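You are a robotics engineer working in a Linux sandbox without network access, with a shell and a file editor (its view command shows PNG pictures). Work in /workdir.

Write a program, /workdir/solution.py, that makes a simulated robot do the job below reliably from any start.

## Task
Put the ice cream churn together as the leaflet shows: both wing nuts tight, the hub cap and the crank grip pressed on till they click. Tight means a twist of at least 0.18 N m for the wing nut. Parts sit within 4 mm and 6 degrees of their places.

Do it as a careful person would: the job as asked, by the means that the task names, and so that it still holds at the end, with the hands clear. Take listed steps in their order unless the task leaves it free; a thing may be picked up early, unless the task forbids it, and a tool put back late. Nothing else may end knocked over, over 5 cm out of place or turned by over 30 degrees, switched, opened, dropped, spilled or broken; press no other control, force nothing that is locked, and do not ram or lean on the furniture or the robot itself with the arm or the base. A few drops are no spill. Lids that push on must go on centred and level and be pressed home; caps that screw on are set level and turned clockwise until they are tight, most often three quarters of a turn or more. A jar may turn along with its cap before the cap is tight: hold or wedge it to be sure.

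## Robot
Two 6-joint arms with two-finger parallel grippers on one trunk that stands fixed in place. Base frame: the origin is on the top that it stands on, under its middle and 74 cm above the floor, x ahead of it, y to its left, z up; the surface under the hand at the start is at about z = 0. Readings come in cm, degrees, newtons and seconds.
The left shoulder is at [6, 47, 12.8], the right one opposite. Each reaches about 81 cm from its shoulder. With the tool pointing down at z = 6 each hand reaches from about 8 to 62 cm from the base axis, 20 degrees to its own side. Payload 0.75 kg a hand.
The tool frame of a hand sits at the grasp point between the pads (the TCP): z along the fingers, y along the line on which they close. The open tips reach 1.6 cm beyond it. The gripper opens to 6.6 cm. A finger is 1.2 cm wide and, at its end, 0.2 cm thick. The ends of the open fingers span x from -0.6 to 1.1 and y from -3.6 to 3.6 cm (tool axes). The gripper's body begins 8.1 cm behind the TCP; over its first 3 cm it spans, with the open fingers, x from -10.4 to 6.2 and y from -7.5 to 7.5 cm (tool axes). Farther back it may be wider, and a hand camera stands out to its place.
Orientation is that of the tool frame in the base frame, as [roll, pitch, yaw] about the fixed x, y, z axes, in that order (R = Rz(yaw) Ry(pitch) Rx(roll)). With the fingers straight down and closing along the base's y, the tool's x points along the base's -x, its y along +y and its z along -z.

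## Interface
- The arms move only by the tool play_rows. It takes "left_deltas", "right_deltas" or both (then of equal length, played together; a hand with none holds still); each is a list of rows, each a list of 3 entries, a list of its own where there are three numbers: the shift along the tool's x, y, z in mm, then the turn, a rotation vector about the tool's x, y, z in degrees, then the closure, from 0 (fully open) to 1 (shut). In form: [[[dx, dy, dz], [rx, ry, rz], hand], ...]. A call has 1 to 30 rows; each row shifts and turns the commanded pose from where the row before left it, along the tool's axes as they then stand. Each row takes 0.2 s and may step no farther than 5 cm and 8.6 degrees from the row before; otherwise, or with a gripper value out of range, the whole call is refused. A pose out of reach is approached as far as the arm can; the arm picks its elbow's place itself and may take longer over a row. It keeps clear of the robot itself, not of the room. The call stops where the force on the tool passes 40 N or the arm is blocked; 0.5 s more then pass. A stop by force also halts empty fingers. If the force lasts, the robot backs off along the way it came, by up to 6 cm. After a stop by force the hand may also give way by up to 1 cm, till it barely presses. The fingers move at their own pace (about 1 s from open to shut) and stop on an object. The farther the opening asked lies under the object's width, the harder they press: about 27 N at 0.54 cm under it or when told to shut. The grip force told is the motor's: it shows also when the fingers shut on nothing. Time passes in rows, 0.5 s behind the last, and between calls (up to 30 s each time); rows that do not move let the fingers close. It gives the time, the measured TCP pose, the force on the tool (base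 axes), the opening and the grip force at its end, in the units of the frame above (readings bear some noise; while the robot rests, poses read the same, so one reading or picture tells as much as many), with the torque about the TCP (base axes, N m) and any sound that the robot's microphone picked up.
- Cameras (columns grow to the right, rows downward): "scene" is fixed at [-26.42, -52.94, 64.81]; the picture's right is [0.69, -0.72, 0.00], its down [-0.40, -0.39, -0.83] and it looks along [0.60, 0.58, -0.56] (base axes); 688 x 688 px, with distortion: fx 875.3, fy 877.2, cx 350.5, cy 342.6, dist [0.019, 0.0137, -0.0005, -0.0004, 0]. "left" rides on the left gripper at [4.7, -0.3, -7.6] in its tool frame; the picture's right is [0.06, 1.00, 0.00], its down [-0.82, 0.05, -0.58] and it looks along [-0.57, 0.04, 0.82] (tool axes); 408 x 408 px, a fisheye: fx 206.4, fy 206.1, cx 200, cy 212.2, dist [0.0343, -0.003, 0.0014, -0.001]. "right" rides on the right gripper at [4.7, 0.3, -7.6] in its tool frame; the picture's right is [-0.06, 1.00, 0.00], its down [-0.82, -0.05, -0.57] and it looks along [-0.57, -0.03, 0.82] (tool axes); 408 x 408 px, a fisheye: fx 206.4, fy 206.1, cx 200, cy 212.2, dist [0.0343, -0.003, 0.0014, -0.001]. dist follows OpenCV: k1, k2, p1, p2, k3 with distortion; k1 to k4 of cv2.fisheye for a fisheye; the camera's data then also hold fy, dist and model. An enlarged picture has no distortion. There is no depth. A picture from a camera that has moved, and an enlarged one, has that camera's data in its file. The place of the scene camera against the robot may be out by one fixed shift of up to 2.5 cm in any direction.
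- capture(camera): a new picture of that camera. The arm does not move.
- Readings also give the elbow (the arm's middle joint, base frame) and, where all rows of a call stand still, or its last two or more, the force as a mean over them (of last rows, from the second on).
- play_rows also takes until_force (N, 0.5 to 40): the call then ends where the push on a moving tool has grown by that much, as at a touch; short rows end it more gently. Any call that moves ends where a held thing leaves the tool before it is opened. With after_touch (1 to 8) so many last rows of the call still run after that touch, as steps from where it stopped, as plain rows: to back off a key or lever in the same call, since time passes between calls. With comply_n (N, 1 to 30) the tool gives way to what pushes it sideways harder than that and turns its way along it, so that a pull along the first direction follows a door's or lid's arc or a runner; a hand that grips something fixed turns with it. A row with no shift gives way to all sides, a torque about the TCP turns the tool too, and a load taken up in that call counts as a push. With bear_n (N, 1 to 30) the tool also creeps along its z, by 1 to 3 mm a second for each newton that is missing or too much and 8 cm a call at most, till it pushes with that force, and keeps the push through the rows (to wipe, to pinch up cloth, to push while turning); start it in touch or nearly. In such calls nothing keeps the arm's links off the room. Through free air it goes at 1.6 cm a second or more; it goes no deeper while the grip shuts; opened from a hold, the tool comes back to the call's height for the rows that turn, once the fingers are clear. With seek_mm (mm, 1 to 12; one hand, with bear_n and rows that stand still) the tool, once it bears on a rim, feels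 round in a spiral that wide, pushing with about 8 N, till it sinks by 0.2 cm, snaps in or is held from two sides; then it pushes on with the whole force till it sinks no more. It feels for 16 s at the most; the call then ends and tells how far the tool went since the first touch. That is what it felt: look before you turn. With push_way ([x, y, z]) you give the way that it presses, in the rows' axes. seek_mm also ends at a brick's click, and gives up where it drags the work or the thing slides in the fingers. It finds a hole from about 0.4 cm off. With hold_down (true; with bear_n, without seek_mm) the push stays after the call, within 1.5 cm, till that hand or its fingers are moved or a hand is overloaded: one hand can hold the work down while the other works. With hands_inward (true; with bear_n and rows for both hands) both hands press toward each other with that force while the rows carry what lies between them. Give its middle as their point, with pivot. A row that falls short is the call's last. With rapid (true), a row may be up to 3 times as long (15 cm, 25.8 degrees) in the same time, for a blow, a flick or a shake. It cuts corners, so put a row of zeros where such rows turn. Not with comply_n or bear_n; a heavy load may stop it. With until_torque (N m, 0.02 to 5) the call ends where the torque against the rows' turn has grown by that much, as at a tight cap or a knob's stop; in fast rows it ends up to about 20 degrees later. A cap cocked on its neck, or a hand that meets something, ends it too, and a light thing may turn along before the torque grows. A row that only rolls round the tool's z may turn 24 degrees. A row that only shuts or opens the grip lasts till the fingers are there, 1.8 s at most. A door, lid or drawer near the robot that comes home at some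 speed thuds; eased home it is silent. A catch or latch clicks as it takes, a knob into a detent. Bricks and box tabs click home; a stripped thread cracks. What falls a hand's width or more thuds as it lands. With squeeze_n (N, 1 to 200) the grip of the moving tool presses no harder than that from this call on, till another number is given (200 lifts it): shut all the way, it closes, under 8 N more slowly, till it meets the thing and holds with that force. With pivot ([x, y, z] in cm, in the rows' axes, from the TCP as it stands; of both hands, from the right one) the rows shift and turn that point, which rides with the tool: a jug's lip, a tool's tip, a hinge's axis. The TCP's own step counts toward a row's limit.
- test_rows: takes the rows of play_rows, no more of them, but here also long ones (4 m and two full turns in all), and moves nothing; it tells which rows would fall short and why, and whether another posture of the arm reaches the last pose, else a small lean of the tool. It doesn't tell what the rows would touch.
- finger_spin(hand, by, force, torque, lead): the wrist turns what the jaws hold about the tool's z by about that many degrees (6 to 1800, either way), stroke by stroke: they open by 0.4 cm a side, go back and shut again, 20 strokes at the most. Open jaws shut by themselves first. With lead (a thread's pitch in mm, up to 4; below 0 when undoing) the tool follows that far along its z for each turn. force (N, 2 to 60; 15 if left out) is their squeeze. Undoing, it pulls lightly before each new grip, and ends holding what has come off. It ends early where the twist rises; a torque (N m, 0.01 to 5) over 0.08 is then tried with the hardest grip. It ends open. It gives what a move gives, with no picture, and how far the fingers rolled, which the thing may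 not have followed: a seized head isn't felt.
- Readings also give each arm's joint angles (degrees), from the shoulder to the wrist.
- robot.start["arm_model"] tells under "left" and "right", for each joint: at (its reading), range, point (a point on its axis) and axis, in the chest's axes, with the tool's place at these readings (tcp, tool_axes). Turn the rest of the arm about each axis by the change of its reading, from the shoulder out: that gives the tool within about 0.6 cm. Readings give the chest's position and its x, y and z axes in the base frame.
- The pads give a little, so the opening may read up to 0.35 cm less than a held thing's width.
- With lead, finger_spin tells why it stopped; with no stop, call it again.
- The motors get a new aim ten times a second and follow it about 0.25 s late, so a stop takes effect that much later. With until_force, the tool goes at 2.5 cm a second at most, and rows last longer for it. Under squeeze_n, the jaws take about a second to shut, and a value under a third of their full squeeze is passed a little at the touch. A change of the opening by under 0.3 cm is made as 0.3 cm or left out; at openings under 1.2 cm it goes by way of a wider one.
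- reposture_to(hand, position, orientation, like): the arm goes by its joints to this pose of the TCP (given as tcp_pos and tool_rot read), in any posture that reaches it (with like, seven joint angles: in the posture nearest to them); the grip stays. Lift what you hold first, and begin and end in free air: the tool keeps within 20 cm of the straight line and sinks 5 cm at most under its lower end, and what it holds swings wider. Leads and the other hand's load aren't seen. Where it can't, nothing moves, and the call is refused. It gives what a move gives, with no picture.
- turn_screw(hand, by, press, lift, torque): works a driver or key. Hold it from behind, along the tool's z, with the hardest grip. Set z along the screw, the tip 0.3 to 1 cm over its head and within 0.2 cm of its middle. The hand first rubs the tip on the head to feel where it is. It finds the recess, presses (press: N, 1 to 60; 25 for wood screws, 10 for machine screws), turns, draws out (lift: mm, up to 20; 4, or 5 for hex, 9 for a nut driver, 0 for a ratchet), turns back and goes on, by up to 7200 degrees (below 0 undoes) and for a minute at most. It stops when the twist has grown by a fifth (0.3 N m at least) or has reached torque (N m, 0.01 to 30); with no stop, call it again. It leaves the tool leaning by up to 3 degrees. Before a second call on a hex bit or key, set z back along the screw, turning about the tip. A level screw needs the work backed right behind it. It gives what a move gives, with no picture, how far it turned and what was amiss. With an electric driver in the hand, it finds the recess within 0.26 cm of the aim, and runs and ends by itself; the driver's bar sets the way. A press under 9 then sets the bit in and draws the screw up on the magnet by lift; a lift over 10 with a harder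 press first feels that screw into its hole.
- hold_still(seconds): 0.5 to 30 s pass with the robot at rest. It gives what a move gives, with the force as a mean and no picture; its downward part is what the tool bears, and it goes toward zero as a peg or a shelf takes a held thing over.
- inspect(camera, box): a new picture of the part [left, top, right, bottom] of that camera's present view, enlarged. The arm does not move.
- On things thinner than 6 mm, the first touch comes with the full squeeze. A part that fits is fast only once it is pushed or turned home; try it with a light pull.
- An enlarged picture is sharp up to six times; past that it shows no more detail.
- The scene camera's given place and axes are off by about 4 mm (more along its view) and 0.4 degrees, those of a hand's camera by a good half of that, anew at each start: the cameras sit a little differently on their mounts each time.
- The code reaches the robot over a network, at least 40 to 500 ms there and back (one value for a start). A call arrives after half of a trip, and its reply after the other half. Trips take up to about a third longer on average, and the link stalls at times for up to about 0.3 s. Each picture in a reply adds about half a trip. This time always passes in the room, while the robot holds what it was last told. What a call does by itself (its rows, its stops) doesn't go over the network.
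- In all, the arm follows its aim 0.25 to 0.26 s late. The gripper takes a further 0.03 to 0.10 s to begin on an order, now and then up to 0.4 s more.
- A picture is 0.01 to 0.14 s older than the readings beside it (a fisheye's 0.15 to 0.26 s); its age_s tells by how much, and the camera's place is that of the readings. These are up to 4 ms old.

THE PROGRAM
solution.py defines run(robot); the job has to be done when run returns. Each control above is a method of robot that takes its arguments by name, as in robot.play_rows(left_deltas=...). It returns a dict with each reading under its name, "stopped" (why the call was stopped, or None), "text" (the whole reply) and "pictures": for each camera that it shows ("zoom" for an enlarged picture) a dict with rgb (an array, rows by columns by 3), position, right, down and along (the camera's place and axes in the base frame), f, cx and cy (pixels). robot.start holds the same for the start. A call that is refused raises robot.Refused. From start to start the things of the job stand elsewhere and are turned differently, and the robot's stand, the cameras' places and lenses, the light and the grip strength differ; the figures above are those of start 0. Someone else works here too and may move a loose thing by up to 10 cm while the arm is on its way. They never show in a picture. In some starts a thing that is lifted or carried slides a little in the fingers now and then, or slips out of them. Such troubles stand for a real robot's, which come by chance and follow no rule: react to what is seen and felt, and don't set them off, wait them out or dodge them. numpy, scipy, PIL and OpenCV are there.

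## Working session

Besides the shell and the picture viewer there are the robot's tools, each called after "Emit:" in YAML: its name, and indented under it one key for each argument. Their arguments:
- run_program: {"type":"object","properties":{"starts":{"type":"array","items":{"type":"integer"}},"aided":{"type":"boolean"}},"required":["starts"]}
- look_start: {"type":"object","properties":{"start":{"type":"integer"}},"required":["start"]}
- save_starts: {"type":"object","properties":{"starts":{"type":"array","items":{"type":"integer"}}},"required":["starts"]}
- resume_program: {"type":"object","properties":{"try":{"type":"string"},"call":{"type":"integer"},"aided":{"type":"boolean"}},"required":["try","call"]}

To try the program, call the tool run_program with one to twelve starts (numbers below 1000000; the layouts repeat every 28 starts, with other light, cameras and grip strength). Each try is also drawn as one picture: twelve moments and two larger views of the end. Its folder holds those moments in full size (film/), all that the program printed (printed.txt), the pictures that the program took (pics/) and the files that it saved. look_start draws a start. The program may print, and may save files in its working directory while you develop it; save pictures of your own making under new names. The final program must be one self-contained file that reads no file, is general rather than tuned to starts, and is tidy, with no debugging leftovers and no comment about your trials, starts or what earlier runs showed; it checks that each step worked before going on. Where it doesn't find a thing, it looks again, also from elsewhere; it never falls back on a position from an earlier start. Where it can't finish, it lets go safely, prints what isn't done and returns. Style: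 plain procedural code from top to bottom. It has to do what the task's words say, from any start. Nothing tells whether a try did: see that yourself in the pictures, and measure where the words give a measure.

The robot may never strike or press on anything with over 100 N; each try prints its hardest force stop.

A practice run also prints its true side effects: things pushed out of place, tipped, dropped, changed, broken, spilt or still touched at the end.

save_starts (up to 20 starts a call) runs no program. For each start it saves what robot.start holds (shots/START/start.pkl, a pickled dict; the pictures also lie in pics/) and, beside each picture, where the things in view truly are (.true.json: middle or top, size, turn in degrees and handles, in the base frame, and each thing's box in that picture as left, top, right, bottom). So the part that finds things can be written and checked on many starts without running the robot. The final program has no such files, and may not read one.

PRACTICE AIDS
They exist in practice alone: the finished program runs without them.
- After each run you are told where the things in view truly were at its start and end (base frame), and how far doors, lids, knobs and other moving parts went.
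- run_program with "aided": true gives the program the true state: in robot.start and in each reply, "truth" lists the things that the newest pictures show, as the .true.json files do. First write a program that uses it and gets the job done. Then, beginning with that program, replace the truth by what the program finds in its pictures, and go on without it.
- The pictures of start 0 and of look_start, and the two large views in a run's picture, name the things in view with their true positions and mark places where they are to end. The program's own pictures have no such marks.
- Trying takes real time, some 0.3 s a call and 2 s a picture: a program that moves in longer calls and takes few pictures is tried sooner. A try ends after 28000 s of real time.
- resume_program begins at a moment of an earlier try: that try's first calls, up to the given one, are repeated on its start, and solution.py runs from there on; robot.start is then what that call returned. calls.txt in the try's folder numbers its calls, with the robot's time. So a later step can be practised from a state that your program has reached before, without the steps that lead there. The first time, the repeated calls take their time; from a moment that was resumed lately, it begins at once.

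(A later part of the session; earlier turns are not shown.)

```bash
cd /workdir; ls; wc -l parts/*.py dev/*.py; cat parts/a_geometry.py parts/b_models.py
```

```text
build.py
cal.py
cal2.py
dev
dims.json
dims.py
dims2.py
fing.py
mont.py
parts
pics
runs
shots
solution.py
src
start0
  166 parts/a_geometry.py
  186 parts/b_models.py
  190 parts/c_edges.py
  190 parts/d_belief.py
  225 parts/e_planning.py
  198 parts/f_motion.py
  301 parts/h_skills.py
   39 dev/common.py
   32 dev/fr.py
   66 dev/hooks.py
    9 dev/lib.py
    4 dev/m.py
   20 dev/t1.py
    9 dev/t2.py
   45 dev/t3.py
   18 dev/t4.py
   32 dev/t5.py
   36 dev/x1.py
   40 dev/x2.py
   31 dev/x3.py
   25 dev/x4.py
   32 dev/x5.py
   29 dev/x6.py
   21 dev/x7.py
   24 dev/x8.py
 1968 total
"""Put the ice cream churn together with two arms.

Every part has a model whose edges are fitted to the pictures. One Kalman filter keeps the places of the
parts together with the errors of the cameras and arms. Lengths are in cm, angles in degrees.
"""
import cv2
import numpy as np
from scipy.spatial.transform import Rotation

rad, deg = np.radians, np.degrees


# ---------------------------------------------------------------- poses: 4 x 4 matrices, or stacks of them

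def shift(x, y=None, z=None):
    p = np.asarray(x, float) if y is None else np.stack(np.broadcast_arrays(x, y, z), -1)
    T = np.tile(np.eye(4), p.shape[:-1] + (1, 1))
    T[..., :3, 3] = p
    return T


def about(i, j, angle):
    a = rad(angle)
    T = np.tile(np.eye(4), np.shape(a) + (1, 1))
    T[..., i, i] = T[..., j, j] = np.cos(a)
    T[..., j, i], T[..., i, j] = np.sin(a), -np.sin(a)
    return T


def rx(angle):
    return about(1, 2, angle)


def ry(angle):
    return about(2, 0, angle)


def rz(angle):
    return about(0, 1, angle)


def pose(R, p=(0, 0, 0)):
    T = shift(p)
    T[:3, :3] = R[:3, :3]
    return T


def inv(T):
    return np.linalg.inv(T)


def apply(T, P):
    return np.asarray(P) @ T[:3, :3].T + T[:3, 3]


def norm(v):
    return np.linalg.norm(v, axis=-1)


def unit(v):
    return np.asarray(v) / (norm(v)[..., None] + 1e-12)


def wrap(angle, period=360):
    return (angle + period / 2) % period - period / 2


def turn(vector):
    return pose(cv2.Rodrigues(rad(np.asarray(vector, float)))[0])


def turn_of(T):
    return Rotation.from_matrix(T[:3, :3]).as_rotvec(degrees=True)


def heading(v):
    return deg(np.arctan2(v[..., 1], v[..., 0]))


def lean(T):
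    """The angle between a frame's z axis and the vertical."""
    return deg(np.arccos(np.clip(T[..., 2, 2], -1, 1)))


def skew(v):
    return np.array([[0, -v[2], v[1]], [v[2], 0, -v[0]], [-v[1], v[0], 0]])


def twist(x):
    """The pose that a screw motion (shift, turn in radians) leads to."""
    a, K = norm(x[3:]) + 1e-6, skew(x[3:])
    carry = np.eye(3) + (1 - np.cos(a)) / a ** 2 * K + (a - np.sin(a)) / a ** 3 * K @ K
    return pose(turn(deg(x[3:])), carry @ x[:3])


def adjoint(T):
    """Carries a twist from the frame T into its parent frame."""
    R = T[:3, :3]
    return np.block([[R, skew(T[:3, 3]) @ R], [np.zeros((3, 3)), R]])


def spread(T, length, angle):
    """Six twists: shifts along the axes of T and turns about them, of the given sizes."""
    return adjoint(T) * np.r_[np.broadcast_to(length, 3), rad(np.broadcast_to(angle, 3))]


def between(A, B, parts):
    """Poses on the straight way from A to B, at these parts of it."""
    v = turn_of(inv(A) @ B)
    return np.array([pose(A @ turn(v * t), A[:3, 3] + (B[:3, 3] - A[:3, 3]) * t) for t in parts])


# ---------------------------------------------------------------- the arms

HANDS = ('left', 'right')
SHOULDER = {'left': np.array([6, 47, 12.8]), 'right': np.array([6, -47, 12.8])}
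UPPER_ARM, FOREARM, WRIST_TO_TCP = 30.594, 30.0, 20.0
JOINT_LOW = np.array([-170, -75, 16, -160, 14, -170])
JOINT_HIGH = np.array([170, 77, 158, 160, 121, 170])
JOINT_AXES = (2, 1, 1, 2, 1, 2)
FULL_OPENING = 6.6


def links(hand, q):
    """The frames of the six joints; the last one lies at the TCP."""
    waist = shift(SHOULDER[hand]) @ rz(q[..., 0])
    shoulder = waist @ ry(q[..., 1])
    elbow = shoulder @ shift(0, 0, UPPER_ARM) @ ry(q[..., 2])
    forearm = elbow @ shift(0, 0, FOREARM) @ rz(q[..., 3])
    wrist = forearm @ ry(q[..., 4])
    return waist, shoulder, elbow, forearm, wrist, wrist @ rz(q[..., 5]) @ shift(0, 0, WRIST_TO_TCP)


def forward(hand, q):
    return links(hand, q)[5]


def inverse(hand, T):
    """Joint angles for tool poses; beyond its reach the arm comes out stretched, which is out of range."""
    w = T[..., :3, 3] - T[..., :3, 2] * WRIST_TO_TCP - SHOULDER[hand]
    d, waist = norm(w), heading(w)
    elbow = deg(np.arccos(np.clip((d * d - UPPER_ARM ** 2 - FOREARM ** 2) / (2 * UPPER_ARM * FOREARM), -1, 1)))
    rise = np.arccos(np.clip((d * d + UPPER_ARM ** 2 - FOREARM ** 2) / (2 * UPPER_ARM * d), -1, 1))
    shoulder = deg(np.arctan2(norm(w[..., :2]), w[..., 2]) - rise)
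    M = ry(-shoulder - elbow) @ rz(-waist) @ T
    roll = deg(np.arctan2(M[..., 2, 1], -M[..., 2, 0]))
    return np.stack([waist, shoulder, elbow, heading(M[..., :3, 2]), lean(M), roll], -1)


def joint_room(q):
    """How far the joints are from the nearest end of their range."""
    return np.minimum(q - JOINT_LOW, JOINT_HIGH - q).min(-1)


def joint_twists(hand, q):
    """The tool's twist in the base frame for one degree of each joint."""
    return rad(np.stack([adjoint(F)[:, 3 + k] for F, k in zip(links(hand, q), JOINT_AXES)], 1))


def read_pose(reply, hand):
    return pose(Rotation.from_euler('xyz', reply[hand + '_tool_rot'], degrees=True).as_matrix(), reply[hand + '_tcp_pos'])


def pointing(bearing, tilt):
    """A tool that points down, tilted toward a bearing; a positive tilt lowers the camera's side."""
    return rz(bearing) @ ry(180 - np.asarray(tilt))


# ---------------------------------------------------------------- meshes, for the edges that a camera sees

def circle(r, x=0.0, n=32):
    t = np.arange(n) * 2 * np.pi / n
    return r * (1 + (np.pi / n) ** 2 / 3) * np.stack([np.cos(t), np.sin(t)], 1) + [x, 0]


def slab(hx, hy, r=0.0, x=0.0, y=0.0):
    """The outline of a rectangle of these half sizes, with corners of radius r."""
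    n = 6 if r else 1
    t = np.concatenate([np.linspace(0, np.pi / 2, n) + i * np.pi / 2 for i in range(4)])
    corners = np.repeat([[1, 1], [-1, 1], [-1, -1], [1, -1]], n, 0) * [hx - r, hy - r]
    return corners + r * np.stack([np.cos(t), np.sin(t)], 1) + [x, y]


def level(outline, z):
    return np.column_stack([outline, np.full(len(outline), z)])


def loft(rings, hides=True):
    """A skin over rings of points. Each edge names its two points and its two faces."""
    rings = np.array(rings, float)
    a = np.arange(rings.shape[0] * rings.shape[1]).reshape(rings.shape[:2])
    b = np.roll(a, -1, 1)
    faces = np.stack([a[:-1], b[:-1], b[1:], a[1:]], -1).reshape(-1, 4)
    edges = np.vstack([np.stack([a[1:-1], b[1:-1], a[:-2], a[1:-1]], -1).reshape(-1, 4),
                       np.stack([a[:-1], a[1:], a[:-1], np.roll(a[:-1], 1, 1)], -1).reshape(-1, 4)])
    return dict(points=rings.reshape(-1, 3), faces=faces, edges=edges, hides=np.full(len(faces), hides))


def capped(rings):
    ends = [ring.mean(0) + (ring - ring.mean(0)) * 1e-3 for ring in (rings[0], rings[-1])]
    return loft([ends[0], *rings, ends[1]])


def lathe(*profile, x=0.0, n=32):
    return loft([level(circle(max(r, 1e-3), x, n), z) for r, z in profile])


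def prism(outline, z0, z1):
    return capped([level(outline, z0), level(outline, z1)])


def hole(outline, z0, z1):
    wider = outline + (outline - outline.mean(0)) * 0.05
    return loft([level(wider, z1), level(outline, z1), level(outline, z0), level(wider, z0)], hides=False)


def moved(piece, T):
    return dict(piece, points=apply(T, piece['points']))


def mesh(*pieces):
    first_point = np.cumsum([0] + [len(p['points']) for p in pieces])
    first_face = np.cumsum([0] + [len(p['faces']) for p in pieces])
    V = np.vstack([p['points'] for p in pieces])
    F = np.vstack([p['faces'] + i for p, i in zip(pieces, first_point)])
    E = np.vstack([p['edges'] + [i, i, j, j] for p, i, j in zip(pieces, first_point, first_face)])
    N = unit(1e6 * np.cross(V[F[:, 2]] - V[F[:, 0]], V[F[:, 3]] - V[F[:, 1]]))
    middle = (V.min(0) + V.max(0)) / 2
    return dict(points=V, faces=F, edges=E, normals=N, offsets=(N * V[F].mean(1)).sum(1),
                hides=np.concatenate([p['hides'] for p in pieces]), sharp=(N[E[:, 2]] * N[E[:, 3]]).sum(1) < 0.91,
                middle=middle, radius=norm(V - middle).max())


# ---------------------------------------------------------------- the parts; each has its origin under its axis

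STUD_X, STUD_TOP, CRANK_THROW, LEAFLET_SLOPE = 8.2, 17.56, 5.0, 60.0
WING = np.array([(0.74, 0.17), (1.19, 0.32), (1.78, 1.11), (1.77, 1.69), (1.49, 1.93), (1.12, 1.78), (0.68, 0.98)])
PADDLE = (prism(slab(0.355, 0.2, x=2.175), 0, 9.07), prism(slab(0.71, 0.2, x=1.11), 0, 0.78),
          prism(slab(0.71, 0.2, x=1.11), 8.1, 8.9))
MESHES = {
    'tub': mesh(lathe((0, 0.1), (6.58, 0.1), (6.58, 1.05), (5.72, 1.05), (5.86, 2.78), (5.89, 2.78), (5.97, 3.78),
                      (5.94, 3.78), (6.24, 7.6), (6.27, 7.6), (6.35, 8.6), (6.32, 8.6), (6.4, 9.68), (5.52, 9.68),
                      (4.8, 1.05), (0, 1.05), n=48),
                lathe((4.32, 1.2), (4.32, 3.12), (3.5, 3.12), (3.1, 1.9), (3.1, 1.2)),
                *[prism(slab(0.88, 1.05, 0.2, x), 0.3, 15.38) for x in (STUD_X, -STUD_X)],
                *[lathe((0.3, 15.38), (0.3, 17.41), (0.18, STUD_TOP), (0, STUD_TOP), x=x, n=16) for x in (STUD_X, -STUD_X)]),
    'can': mesh(lathe((0, 0), (2.945, 0), (2.945, 11.52), (2.71, 11.52), (2.71, 0.3), (0, 0.3), n=48)),
    'dasher': mesh(lathe((0, 0), (0.5, 0), (0.5, 15.48), (0, 15.48), n=24), prism(slab(0.34, 0.34), 15.48, 16.85),
                   lathe((0.3, 16.85), (0.3, 17.85), (0.22, 17.95), (0, 17.95), n=16),
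                   *[moved(piece, rz(a)) for piece in PADDLE for a in (0, 90, 180, 270)]),
    'lid': mesh(lathe((0.54, 0.1), (0.54, 0), (2.52, 0), (2.52, 0.6), (3.0, 0.6), (3.0, 0.91), (1.2, 0.91), (1.2, 2.19),
                      (0.54, 2.19), (0.54, 0.1), n=40)),
    'bridge': mesh(prism(slab(9.585, 1.683, 0.81), 0, 1.08), hole(circle(1.0), 0, 1.08),
                   *[hole(circle(0.365, x, 24), 0, 1.08) for x in (STUD_X, -STUD_X)]),
    'bush': mesh(lathe((0.6, 0.1), (0.6, 0), (0.91, 0), (0.91, 1.0), (1.342, 1.0), (1.342, 2.01), (0.6, 2.01), (0.6, 0.1))),
    'nut': mesh(lathe((0.41, 0.1), (0.41, 0), (0.78, 0), (0.78, 1.0), (0.41, 1.0), (0.41, 0.1)),
                *[moved(prism(WING, -0.19, 0.19), rz(a) @ rx(90)) for a in (0, 180)]),
    'crank': mesh(lathe((0, 0), (1.187, 0), (1.187, 1.35), (0, 1.35)), hole(slab(0.376, 0.376), 0, 1.35),
                  prism(slab(2.86, 0.72, 0.719, 2.86), 0, 0.7),
                  lathe((0.4, 0.7), (0.4, 2.66), (0.32, 2.74), (0, 2.74), x=CRANK_THROW, n=24)),
    'cap': mesh(lathe((0, 0), (0.942, 0), (0.942, 1.39), (0.6, 1.69), (0, 1.69))),
    'grip': mesh(lathe((0, 1.5), (0.42, 1.5), (0.42, 0), (1.05, 0), (1.055, 2.12), (1.3, 3.0), (1.2, 3.7), (0.7, 4.1), (0, 4.1))),
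    'block': mesh(prism(slab(8.5, 4.0, 0.3), 0, 2.4)),
    'leaflet': mesh(moved(prism(slab(21, 15.0, y=15.0), -0.3, 0), rx(LEAFLET_SLOPE))),
}

# The room that each takes up, as rounded boxes: x of the middle, half length, half width, corner radius, bottom, top.
BOXES = {
    'tub': [(0, 6.5, 6.5, 6.5, 0, 9.7), *[(x, 0.9, 1.05, 0.2, 0, 15.4) for x in (STUD_X, -STUD_X)],
            *[(x, 0.3, 0.3, 0.3, 15.4, STUD_TOP) for x in (STUD_X, -STUD_X)]],
    'can': [(0, 2.95, 2.95, 2.95, 0, 11.55)],
    'dasher': [(0, 2.55, 2.55, 2.55, 0, 9.1), (0, 0.5, 0.5, 0.5, 9.1, 17.95)],
    'lid': [(0, 3, 3, 3, 0, 0.91), (0, 1.2, 1.2, 1.2, 0.91, 2.2)],
    'bridge': [(0, 9.6, 1.7, 0.8, 0, 1.08)],
    'bush': [(0, 1.35, 1.35, 1.35, 0, 2.0)],
    'nut': [(0, 0.78, 0.78, 0.78, 0, 1.0), (0, 1.78, 0.2, 0.1, 0.5, 1.93)],
    'crank': [(0, 1.19, 1.19, 1.19, 0, 1.35), (2.86, 2.86, 0.72, 0.7, 0, 0.7), (CRANK_THROW, 0.4, 0.4, 0.4, 0.7, 2.75)],
    'cap': [(0, 0.95, 0.95, 0.95, 0, 1.7)],
    'grip': [(0, 1.05, 1.05, 1.05, 0, 2.3), (0, 1.3, 1.3, 1.3, 2.3, 4.1)],
    'block': [(0, 8.5, 4.0, 0.3, 0, 2.4)],
}
ROUND = ('can', 'lid', 'bush', 'cap', 'grip')
# The tilts about its x axis at which each can rest, the upright one first.
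RESTING_TILTS = {'tub': (0,), 'block': (0,), 'can': (0, 90, 180), 'dasher': (0, 90), 'lid': (0, 180), 'bridge': (0,),
                 'bush': (0, 90, 180), 'nut': (0, 90), 'crank': (0,), 'cap': (0, 90, 180), 'grip': (0, 85)}


def kind(name):
    return name.split()[-1]


def on_table(name, T):
    """The pose, raised or lowered until the part touches the table."""
    return shift(0, 0, -apply(T, MESHES[kind(name)]['points'])[:, 2].min()) @ T


RESTS = {name: [on_table(name, rx(tilt) @ shift(-MESHES[name]['middle'])) for tilt in tilts]
         for name, tilts in RESTING_TILTS.items()}


# ---------------------------------------------------------------- the hands

# Sections of a finger in the tool's frame: z, its span in x, and its span in y beyond half the opening.
FINGER = np.array([(-7.4, -2.6, 1.9, 0.55, 3.2), (-5.4, -2.5, 2.5, 0.45, 3.5), (-4.1, -2.1, 2.8, 0.4, 3.5),
                   (-3.2, -1.65, 1.86, 0.38, 2.18), (-1.4, -0.98, 1.5, 0.18, 1.35), (1.6, -0.14, 0.9, 0.0, 0.02)])
# Balls (x, y, z, radius) that cover the rail, the camera, its unused twin mount and the wrist; and the mast.
HAND_BALLS = np.array([(x, y, -9.4, 2.0) for x in (-1.2, 1.2) for y in np.linspace(-6, 6, 7)]
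                      + [(5.1, 0, -8.6, 1.6), (3.4, 0, -10.2, 1.6), (-9.2, 1, -11.2, 3.3), (-9.2, -1, -11.2, 3.3),
                         (-5, 0, -12, 2.5), (0, 0, -12.8, 3.6), (0, 0, -16.5, 3.9), (0, 0, -20, 4.6)])
MAST_BALLS = np.array([(-0.22 * z, 0, z, 5.3 if z < 8 else 2.8) for z in np.arange(1.0, 70, 3)])
CAMERA_MOUNT = {'left': shift(4.717, -0.285, -7.548) @ turn([-28.072, -26.426, 83.634]),
                'right': shift(4.694, 0.29, -7.531) @ turn([-26.864, -28.53, 90.214])}


def finger_rings(opening, side, sections=FINGER, fat=0.0):
    return [level(slab((x1 - x0) / 2 + fat, (y1 - y0) / 2 + fat, 0, (x0 + x1) / 2, side * (opening + y0 + y1) / 2), z)
            for z, x0, x1, y0, y1 in sections]


def finger_mesh(opening, fat=0.0):
    return mesh(*[capped(finger_rings(opening, side, fat=fat)) for side in (1, -1)])


def fingertip_mesh(opening):
    return mesh(*[loft(finger_rings(opening, side, FINGER[-3:])) for side in (1, -1)],
                *[capped(finger_rings(opening, side, FINGER[[-1, -1]] + [[-0.02, 0, 0, 0, 0], [0] * 5])) for side in (1, -1)])


def finger_points(opening):
    heights = (1.6, 1.1, 0.5, -0.3, -1.4, -2.4, -3.4, -4.5, -5.6, -6.6)
    sections = np.array([np.interp(heights, FINGER[:, 0], column) for column in FINGER.T]).T
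    corners = np.array([ring for side in (1, -1) for ring in finger_rings(opening, side, sections)])
    return level(np.concatenate([corners, (corners + np.roll(corners, 1, 1)) / 2]).reshape(-1, 3), 0)


def hand_balls(opening):
    return np.vstack([finger_points(opening), HAND_BALLS])


def arm_balls(hand, q):
    """Balls along the upper arm and the forearm, in the base frame."""
    _, shoulder, elbow, wrist = [F[..., None, :3, 3] for F in links(hand, q)[:4]]
    t = np.linspace(0, 1, 8)[:-1, None]
    middles = np.concatenate([shoulder + (elbow - shoulder) * t, elbow + (wrist - elbow) * t], -2)
    radii = np.array([5, 4.5, 4.5, 5, 5.5, 6.5, 7, 6.5, 5, 4.3, 4.3, 4, 3.7, 3.7])[:, None]
    return np.concatenate([middles, np.broadcast_to(radii, middles.shape[:-1] + (1,))], -1)


def carried(T, balls):
    """The balls, moved by a pose or by each of a stack of poses."""
    middles = balls[:, :3] @ np.swapaxes(T[..., :3, :3], -1, -2) + T[..., None, :3, 3]
    return np.concatenate([middles, np.broadcast_to(balls[:, 3:], middles.shape[:-1] + (1,))], -1)
```

```bash
cd /workdir; cat parts/c_edges.py parts/d_belief.py
```

```text
# ---------------------------------------------------------------- fitting a mesh to a picture

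TONES = np.array([[1 / 3, 1 / 3, 1 / 3], [1.5, -1.5, 0], [0.6, 0.6, -1.2]], np.float32).T


def given_pose(picture):
    U, _, V = np.linalg.svd(np.array([picture['right'], picture['down'], picture['along']]).T)
    return pose(U @ V, picture['position'])


def pixels(picture, X):
    """Where points, given in the camera's frame, show in its picture."""
    d = picture.get('dist')
    if picture.get('model') == 'fisheye':
        r = norm(X[..., :2]) + 1e-12
        t = np.arctan2(r, X[..., 2])
        s = t * np.polyval([d[3], d[2], d[1], d[0], 1], t * t) / r
        x, y = X[..., 0] * s, X[..., 1] * s
    else:
        depth = np.maximum(X[..., 2], 1e-3)
        x, y = X[..., 0] / depth, X[..., 1] / depth
        if d is not None:
            r2 = np.minimum(x * x + y * y, 2)
            k = np.polyval([d[4], d[1], d[0], 1], r2)
            x, y = (x * k + 2 * d[2] * x * y + d[3] * (r2 + 2 * x * x), y * k + d[2] * (r2 + 2 * y * y) + 2 * d[3] * x * y)
    return np.stack([picture['f'] * x + picture['cx'], picture.get('fy', picture['f']) * y + picture['cy']], -1)


def in_view(picture, X, border=3):
    u = pixels(picture, X)
    inside = ((u > border) & (u < len(picture['rgb']) - 1 - border)).all(-1)
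    return inside & (X[..., 2] > 0.45 * norm(X))


def pixel_rates(picture, X):
    """How the points' pixels move with a twist in the camera's frame (points x 2 x 6)."""
    rates = np.stack([(pixels(picture, X + e) - pixels(picture, X - e)) / 2e-3 for e in np.eye(3) * 1e-3], -1)
    return np.concatenate([rates, np.cross(X[:, None], rates)], -1)


def behind_mesh(X, shape, T):
    """Which points does the mesh hide? The points and its pose are in the camera's frame."""
    hidden = np.zeros(len(X), bool)
    if not behind_balls(X, np.r_[apply(T, shape['middle']), shape['radius']][None]).any():
        return hidden
    f = np.flatnonzero(shape['hides'] & (shape['normals'] @ inv(T)[:3, 3] > shape['offsets']))
    quads = apply(T, shape['points'])[shape['faces'][f]]
    u = (X[:, :2] / np.maximum(X[:, 2:], 1e-3)).astype(np.float32)
    w = (quads[..., :2] / np.maximum(quads[..., 2:], 1e-3)).astype(np.float32)
    low, high = w.min(1), w.max(1)
    near = (low <= u.max(0)).all(1) & (high >= u.min(0)).all(1) & (quads[..., 2].max(1) > 0)
    quads, low, high, f = quads[near], low[near], high[near], f[near]
    i, j = np.nonzero((u[:, :1] >= low[:, 0]) & (u[:, :1] <= high[:, 0]) & (u[:, 1:] >= low[:, 1]) & (u[:, 1:] <= high[:, 1]))
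    inside = (np.einsum('nkc,nc->nk', np.cross(quads, np.roll(quads, -1, 1))[j], X[i]) <= 0).all(1)
    depth = ((X[i] - quads[j, 0]) * (shape['normals'][f[j]] @ T[:3, :3].T)).sum(1)
    hidden[i[inside & (depth < -0.004)]] = True
    return hidden


def behind_balls(X, balls):
    along = np.clip(unit(X) @ balls[:, :3].T, 0, norm(X)[:, None])
    return (norm(unit(X)[:, None] * along[..., None] - balls[:, :3]) < balls[:, 3]).any(1)


def outline(picture, shape, T, meshes=(), balls=np.zeros((0, 4)), most=250):
    """Points on the edges that the camera sees of a mesh, and the edges' directions, in the mesh's frame."""
    E = shape['edges']
    front = shape['normals'] @ inv(T)[:3, 3] > shape['offsets']
    E = E[(front[E[:, 2]] != front[E[:, 3]]) | (shape['sharp'] & front[E[:, 2]])]
    A, B = shape['points'][E[:, 0]], shape['points'][E[:, 1]]
    XA, XB = apply(T, A), apply(T, B)
    length = np.minimum(norm(pixels(picture, XA) - pixels(picture, XB)), 1500) * (np.minimum(XA, XB)[:, 2] > 0.5) + 1e-6
    total = np.cumsum(length)
    t = np.arange(1.5, total[-1], max(3, total[-1] / (5 * most)))
    i = np.searchsorted(total, t)
    P, D = B[i] + (A - B)[i] * ((total[i] - t) / length[i])[:, None], unit(B - A)[i]
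    X = apply(T, P + 0.004 * unit(shape['normals'][E[i, 2]] + shape['normals'][E[i, 3]]))
    keep = np.flatnonzero(in_view(picture, X))
    keep = keep[~behind_balls(X[keep], balls)]
    for other, place in [(shape, T), *meshes]:
        keep = keep[~behind_mesh(X[keep], other, place)]
    if len(keep) > most:
        keep = keep[np.linspace(0, len(keep) - 1, most).astype(int)]
    return P[keep], D[keep]


def edge_pixels(picture, T, P, D):
    """The pixels of edge points and the edges' normals there."""
    u = pixels(picture, apply(T, P))
    return u, unit(pixels(picture, apply(T, P + 0.01 * D)) - u)[:, ::-1] * [1, -1]


def smooth(picture):
    if 'smooth' not in picture:
        picture['smooth'] = cv2.GaussianBlur(picture['rgb'].astype(np.float32), (0, 0), 0.75) + 14
    return picture['smooth']


def tone_steps(picture, u, n, reach):
    """The four sharpest steps of tone along each normal: their offsets and strengths."""
    s = np.arange(-reach - 3, reach + 3.1, 0.5)
    sideways = n[:, None, None, ::-1] * [-1, 1] * np.linspace(-3, 3, 5)[:, None, None]
    grid = (u[:, None, None] + n[:, None, None] * s[:, None] + sideways).astype(np.float32).reshape(len(u), -1, 2)
    rows = cv2.remap(smooth(picture), grid, None, cv2.INTER_LINEAR, borderMode=cv2.BORDER_REPLICATE)
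    rows = rows.reshape(len(u), 5, len(s), 3).mean(1)
    mean = cv2.GaussianBlur((rows[:, 3:] + rows[:, :-3]) / 2, (31, 1), 5, borderType=cv2.BORDER_REPLICATE)
    step = norm((rows[:, 3:] - rows[:, :-3]) / mean @ TONES)
    shading = np.minimum(cv2.blur(step, (21, 1), borderType=cv2.BORDER_REPLICATE), 0.04)[:, 1:-1]
    before, here, after = step[:, :-2], step[:, 1:-1], step[:, 2:]
    strength = np.maximum(here - shading - 0.006, 0) * ((here > before) & (here >= after))
    offset = s[1:-4] + 0.75 + 0.25 * (before - after) / np.minimum(before + after - 2 * here, -1e-9) * (strength > 0)
    best = np.argsort(-strength, 1)[:, :4]
    return np.take_along_axis(offset, best, 1), np.take_along_axis(strength / (strength + 0.04), best, 1)


def edge_maps(picture, shrink):
    """For twelve directions of the normal, how strong an edge lies at each pixel of the shrunk picture."""
    if ('edges', shrink) not in picture:
        tones = np.log(smooth(picture)) @ TONES
        tones[..., 1:] = cv2.GaussianBlur(np.ascontiguousarray(tones[..., 1:]), (0, 0), 0.6)
        tones = cv2.resize(tones, None, fx=1 / shrink, fy=1 / shrink, interpolation=cv2.INTER_AREA)
        gx, gy = cv2.Sobel(tones, -1, 1, 0, scale=0.25), cv2.Sobel(tones, -1, 0, 1, scale=0.25)
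        xx, yy, xy = (gx * gx).sum(2), (gy * gy).sum(2), (gx * gy).sum(2)
        step, angle = np.sqrt(xx + yy), np.arctan2(2 * xy, xx - yy)
        step = np.maximum(step - np.minimum(cv2.blur(step, (9, 9)), 0.05) - 0.008, 0)
        maps = [step / (step + 0.04) * np.maximum(np.cos(angle - k * np.pi / 6), 0) ** 3 for k in range(12)]
        picture['edges', shrink] = np.stack([cv2.GaussianBlur(cv2.dilate(m, np.ones((3, 3))), (0, 0), 0.8) for m in maps])
    return picture['edges', shrink]


def slide(picture, u, n, steps, shrink):
    """How well the edge points match for each shift of up to so many steps of the shrunk picture."""
    maps = edge_maps(picture, shrink)
    if picture.get(('padded', shrink), (-1,))[0] < steps:
        picture['padded', shrink] = steps, np.pad(maps, ((0, 0), (steps, steps), (steps, steps)), constant_values=0.15)
    pad, padded = picture['padded', shrink]
    corners = np.clip(np.round((u + 0.5) / shrink - 0.5).astype(int), 0, maps.shape[1] - 1) + pad - steps
    score = np.zeros((2 * steps + 1, 2 * steps + 1), np.float32)
    for (x, y), k in zip(corners, np.round(heading(n) / 15).astype(int) % 12):
        score += padded[k, y:y + 2 * steps + 1, x:x + 2 * steps + 1]
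    return score / len(u)


def rough_fit(picture, T, A, P, D):
    """Searches the poses twist(A y) T on a grid, for y of unit spread. Gives the best y and its grain in pixels."""
    u, n = edge_pixels(picture, T, P, D)
    rates = pixel_rates(picture, apply(T, P)) @ A
    gain = np.linalg.pinv(rates.mean(0), 1e-3)
    bending = np.einsum('nc,nck->nk', n, rates - rates @ gain @ rates.mean(0))
    _, sizes, modes = np.linalg.svd(bending / np.sqrt(len(P)), full_matrices=False)
    reach = 3 * np.linalg.norm(rates.mean(0), 2)
    if reach < 4 and sizes[0] < 1.5:
        return np.zeros(6), 1
    shrink = int(np.clip(min(max(reach / 20, sizes[0] / 2), np.ptp(u, axis=0).max() / 28), 1, 6))
    steps = int(min(reach / shrink + 2, 70))
    shifts = np.stack(np.meshgrid(*[np.arange(-steps, steps + 1) * shrink] * 2), -1) @ gain.T
    counts = np.minimum((1.1 * sizes[:3] / shrink + 0.4).astype(int), (4, 2, 1))
    axes = [np.arange(-k, k + 1) * 2.4 / (k + 0.5) for k in counts]
    best = -np.inf, None
    for y in np.stack(np.meshgrid(*axes), -1).reshape(-1, 3) @ modes[:3]:
        if norm(y) < 3:
            score = slide(picture, *edge_pixels(picture, twist(A @ y) @ T, P, D), steps, shrink)
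            score = score - 0.008 * ((shifts + y) ** 2).sum(-1)
            if score.max() > best[0]:
                best = score.max(), y + shifts.reshape(-1, 6)[score.argmax()]
    return best[1], shrink


def fine_fit(picture, shape, T, A, blockers, y, grain):
    """Draws the edges onto the picture's. Gives y, its information and the share of edges met."""
    widths = [w for w in (7, 5, 3.5, 2.5) if w < 1.5 * grain + 1.2] + [1.8, 1.3, 1.0, 0.8]
    for k, width in enumerate(widths):
        if k % 2 == 0 or width < 1:
            P, D = outline(picture, shape, twist(A @ y) @ T, *blockers)
            if len(P) < 12:
                return y, np.eye(6), None
            u, n = edge_pixels(picture, twist(A @ y) @ T, P, D)
            offsets, strengths = tone_steps(picture, u, n, int(2.5 * width) + 1)
        for _ in range(3):
            X = apply(twist(A @ y) @ T, P)
            gaps = offsets - ((pixels(picture, X) - u) * n).sum(1)[:, None]
            pulls = strengths ** 2 * np.exp(-0.5 * (gaps / width) ** 2)
            gap, met = (pulls * gaps).sum(1) / (pulls.sum(1) + 1e-12), pulls.sum(1) / (pulls.sum(1) + 0.15)
            J = np.einsum('nc,nck->nk', n, pixel_rates(picture, X)) @ A
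            weighted = J.T * met / (3 + width ** 2)
            information = np.eye(6) + weighted @ J
            y = y + np.linalg.solve(information, weighted @ gap - y)
    return y, information, float(met.mean())


# ---------------------------------------------------------------- what is believed about the room

# Each frame has a pose in its parent frame and six rows of the filter's square root for that pose's error.
PARTS = ('can', 'dasher', 'lid', 'bridge', 'bush', 'first nut', 'second nut', 'crank', 'cap', 'grip')
THINGS = ('tub', 'block', 'leaflet') + PARTS
FRAMES = ('scene',) + tuple(hand + end for hand in HANDS for end in (' stand', '', ' camera', ' fingers')) + THINGS
ROWS = {name: slice(6 * i, 6 * i + 6) for i, name in enumerate(FRAMES)}
JOINT_ROWS = {hand: slice(6 * len(FRAMES) + 12 * i, 6 * len(FRAMES) + 12 * i + 12) for i, hand in enumerate(HANDS)}
root = np.zeros((6 * len(FRAMES) + 24,) * 2)
frames, arms = {}, {}
MATCH = 0.52


def weight_share(hand, q):
    """How much of its greatest load each joint bears from the arm's own weight."""
    F, twists = links(hand, q), joint_twists(hand, q)
    load = np.zeros(6)
    for point, mass, joints in ((F[2][:3, 3], 0.5, 2), (F[3][:3, 3], 0.6, 3), (apply(F[5], (0, 0, -11)), 0.4, 6)):
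        load[:joints] -= mass * deg(twists[:3].T + np.cross(twists[3:].T, point))[:joints, 2]
    return load / (1, 70, 33, 3.6, 3.6, 1)


def joint_error_map(hand, q):
    """A joint's true angle differs from its reading by an offset and by its give under the arm's weight."""
    return np.hstack([np.eye(6), np.diag(weight_share(hand, q))])


def locate(name):
    """A frame's pose in the room, and its error as a twist for each of the filter's independent variables."""
    if name is None:
        return np.eye(4), np.zeros((6, len(root)))
    T, J = locate(frames[name]['parent'])
    if name in HANDS:
        errors = joint_error_map(name, arms[name]['joints'])
        q = arms[name]['joints'] + errors @ arms[name]['errors']
        J = J + adjoint(T) @ joint_twists(name, q) @ errors @ root[JOINT_ROWS[name]]
        T = T @ forward(name, q)
    T = T @ frames[name]['pose']
    return T, J + adjoint(T) @ root[ROWS[name]]


def place_of(name):
    return locate(name)[0]


def doubt(name, other):
    """The greatest standard error of where one frame lies from another."""
    (T, J), (_, other_J) = locate(name), locate(other)
    return np.linalg.norm((adjoint(inv(T)) @ (J - other_J))[:3], 2)


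def loosen(name, length, angle, about_pose=np.eye(4)):
    """Allows for a shift and a turn of these sizes that may have happened unseen."""
    extra = np.zeros((len(root), 6))
    extra[ROWS[name]] = spread(about_pose, length, angle)
    root[:] = np.linalg.qr(np.hstack([root, extra]).T, 'r').T


def assume(name, parent, T, length, angle, about_pose=np.eye(4)):
    frames[name] = dict(parent=parent, pose=T)
    root[ROWS[name]] = 0
    loosen(name, length, angle, about_pose)


def assume_resting(name, T, length, angle):
    """The thing rests on the table at about this pose; on its side it may have rolled."""
    middle = MESHES[kind(name)]['middle']
    assume(name, None, T, (length, length, 0.03), (0.3, 0.3, angle), inv(T) @ shift(apply(T, middle)))
    if abs(T[2, 2]) < 0.5:
        loosen(name, 0, (1.5, 1.5, 12 if kind(name) == 'nut' else 0))


def attach(name, parent):
    """From now on the frame goes along with another one."""
    (T, J), (parent_T, parent_J) = locate(name), locate(parent)
    frames[name] = dict(parent=parent, pose=inv(parent_T) @ T)
    root[ROWS[name]] = adjoint(inv(T)) @ (J - parent_J)


def relabel(name, symmetry):
    """Describes a symmetrical part by another of its equal frames."""
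    frames[name]['pose'] = frames[name]['pose'] @ symmetry
    root[ROWS[name]] = adjoint(inv(symmetry)) @ root[ROWS[name]]


def correct(step):
    for name, frame in frames.items():
        frame['pose'] = frame['pose'] @ twist(step[ROWS[name]])
    for hand in HANDS:
        arms[hand]['errors'] = arms[hand]['errors'] + step[JOINT_ROWS[hand]]


def take_joints(hand, q):
    """Notes new joint readings. The arm's small unmodelled error changes as it travels."""
    arm = arms[hand]
    arm['joints'] = q
    travel = norm(q - arm['joints_when_seen'])
    if travel > 0.3:
        kept = np.exp(-travel / 50)
        frames[hand]['pose'] = between(np.eye(4), frames[hand]['pose'], [kept])[0]
        root[ROWS[hand]] *= kept
        loosen(hand, 0.06 * np.sqrt(1 - kept ** 2), 0.14 * np.sqrt(1 - kept ** 2), shift(0, 0, -8))
        arm['joints_when_seen'] = q


def begin_belief(start):
    frames.clear()
    root[:] = 0
    for hand in HANDS:
        T = read_pose(start, hand)
        q = inverse(hand, T)
        arms[hand] = dict(joints=q, joints_when_seen=q, errors=np.zeros(12), opening=start[hand + '_gripper_width'],
                          given_mount=inv(T) @ given_pose(start['pictures'][hand]), lens=start['pictures'][hand])
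        root[JOINT_ROWS[hand], JOINT_ROWS[hand]] = np.diag([2.5] * 6 + [0.8] * 6)
    assume('scene', None, given_pose(start['pictures']['scene']), 1.2, 0.4)
    frames['scene']['lens'] = start['pictures']['scene']
    for hand in HANDS:
        assume(hand + ' stand', None, np.eye(4), 0.6, 0.3, shift(SHOULDER[hand]))
        assume(hand, hand + ' stand', np.eye(4), 0.06, 0.14, shift(0, 0, -8))
        assume(hand + ' camera', hand, CAMERA_MOUNT[hand], (0.17, 0.17, 0.3), 0.3)
        assume(hand + ' fingers', hand, np.eye(4), 0.02, 0.1)


def shape_of(name):
    return fingertip_mesh(arms[name.split()[0]]['opening']) if kind(name) == 'fingers' else MESHES[kind(name)]


def blockers_in(camera, name):
    """The meshes and balls, in the camera's frame, that may hide the named thing."""
    view = inv(place_of(camera))
    meshes = [(shape_of(other), view @ place_of(other)) for other in THINGS if other in frames and other != name]
    balls = [np.zeros((0, 4))]
    for hand in HANDS:
        T = view @ place_of(hand)
        if name != hand + ' fingers':
            meshes.append((finger_mesh(arms[hand]['opening'], 0.07), T))
        if camera != hand + ' camera':
            balls += [carried(T, HAND_BALLS), carried(view, arm_balls(hand, arms[hand]['joints']))]
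    return meshes, np.vstack(balls + [carried(view, MAST_BALLS)])


def snapshot():
    return root.copy(), {name: dict(frame) for name, frame in frames.items()}, [arms[hand]['errors'] for hand in HANDS]


def go_back(saved):
    root[:] = saved[0]
    frames.clear()
    frames.update({name: dict(frame) for name, frame in saved[1].items()})
    for hand, errors in zip(HANDS, saved[2]):
        arms[hand]['errors'] = errors


def measure(picture, name, enough=MATCH, slack=None):
    """Fits a thing to a picture and, if it matches, learns from that. Gives the share of its edges that were met, or
    None where too little of it shows. With slack (the arguments of loosen) it allows for more than was expected."""
    shape, camera, saved = shape_of(name), picture['camera'], snapshot()
    if slack:
        loosen(*slack)
    for last in (False, False, True):
        (T, J), (C, camera_J) = locate(name), locate(camera)
        T, B = inv(C) @ T, adjoint(inv(C)) @ (J - camera_J)
        blockers = blockers_in(camera, name)
        P, D = outline(picture, shape, T, *blockers, most=120)
        score = None
        if len(P) < 16:
            break
        middle, size = apply(T, P.mean(0)), np.ptp(P, axis=0).max()
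        blur = 0.008 + 0.25 * norm(middle) / picture['f']
        tipping = 0.1 + deg(blur / size)
        unsure = np.column_stack([spread(T @ shift(P.mean(0)), blur, (tipping, tipping, 4 if kind(name) in ROUND else tipping)),
                                  np.r_[middle * blur / size, 0, 0, 0]])
        A = np.linalg.cholesky(B @ B.T + unsure @ unsure.T)
        y, information, score = fine_fit(picture, shape, T, A, blockers, *rough_fit(picture, T, A, P, D))
        if score is None or norm(y) > 5:
            score = score and min(score, 0.3)
            break
        gain = np.linalg.solve(A, B).T
        step = root @ gain @ y
        done = last or max(norm(step[rows][:3]) + 15 * norm(step[rows][3:]) for rows in ROWS.values()) < 1.5
        if score < enough * (1 if done else 0.8):
            break
        correct(step)
        if done:
            root[:] = root @ np.linalg.cholesky(np.eye(len(root)) - gain @ (np.eye(6) - inv(information)) @ gain.T)
            return score
    go_back(saved)
    return score
```

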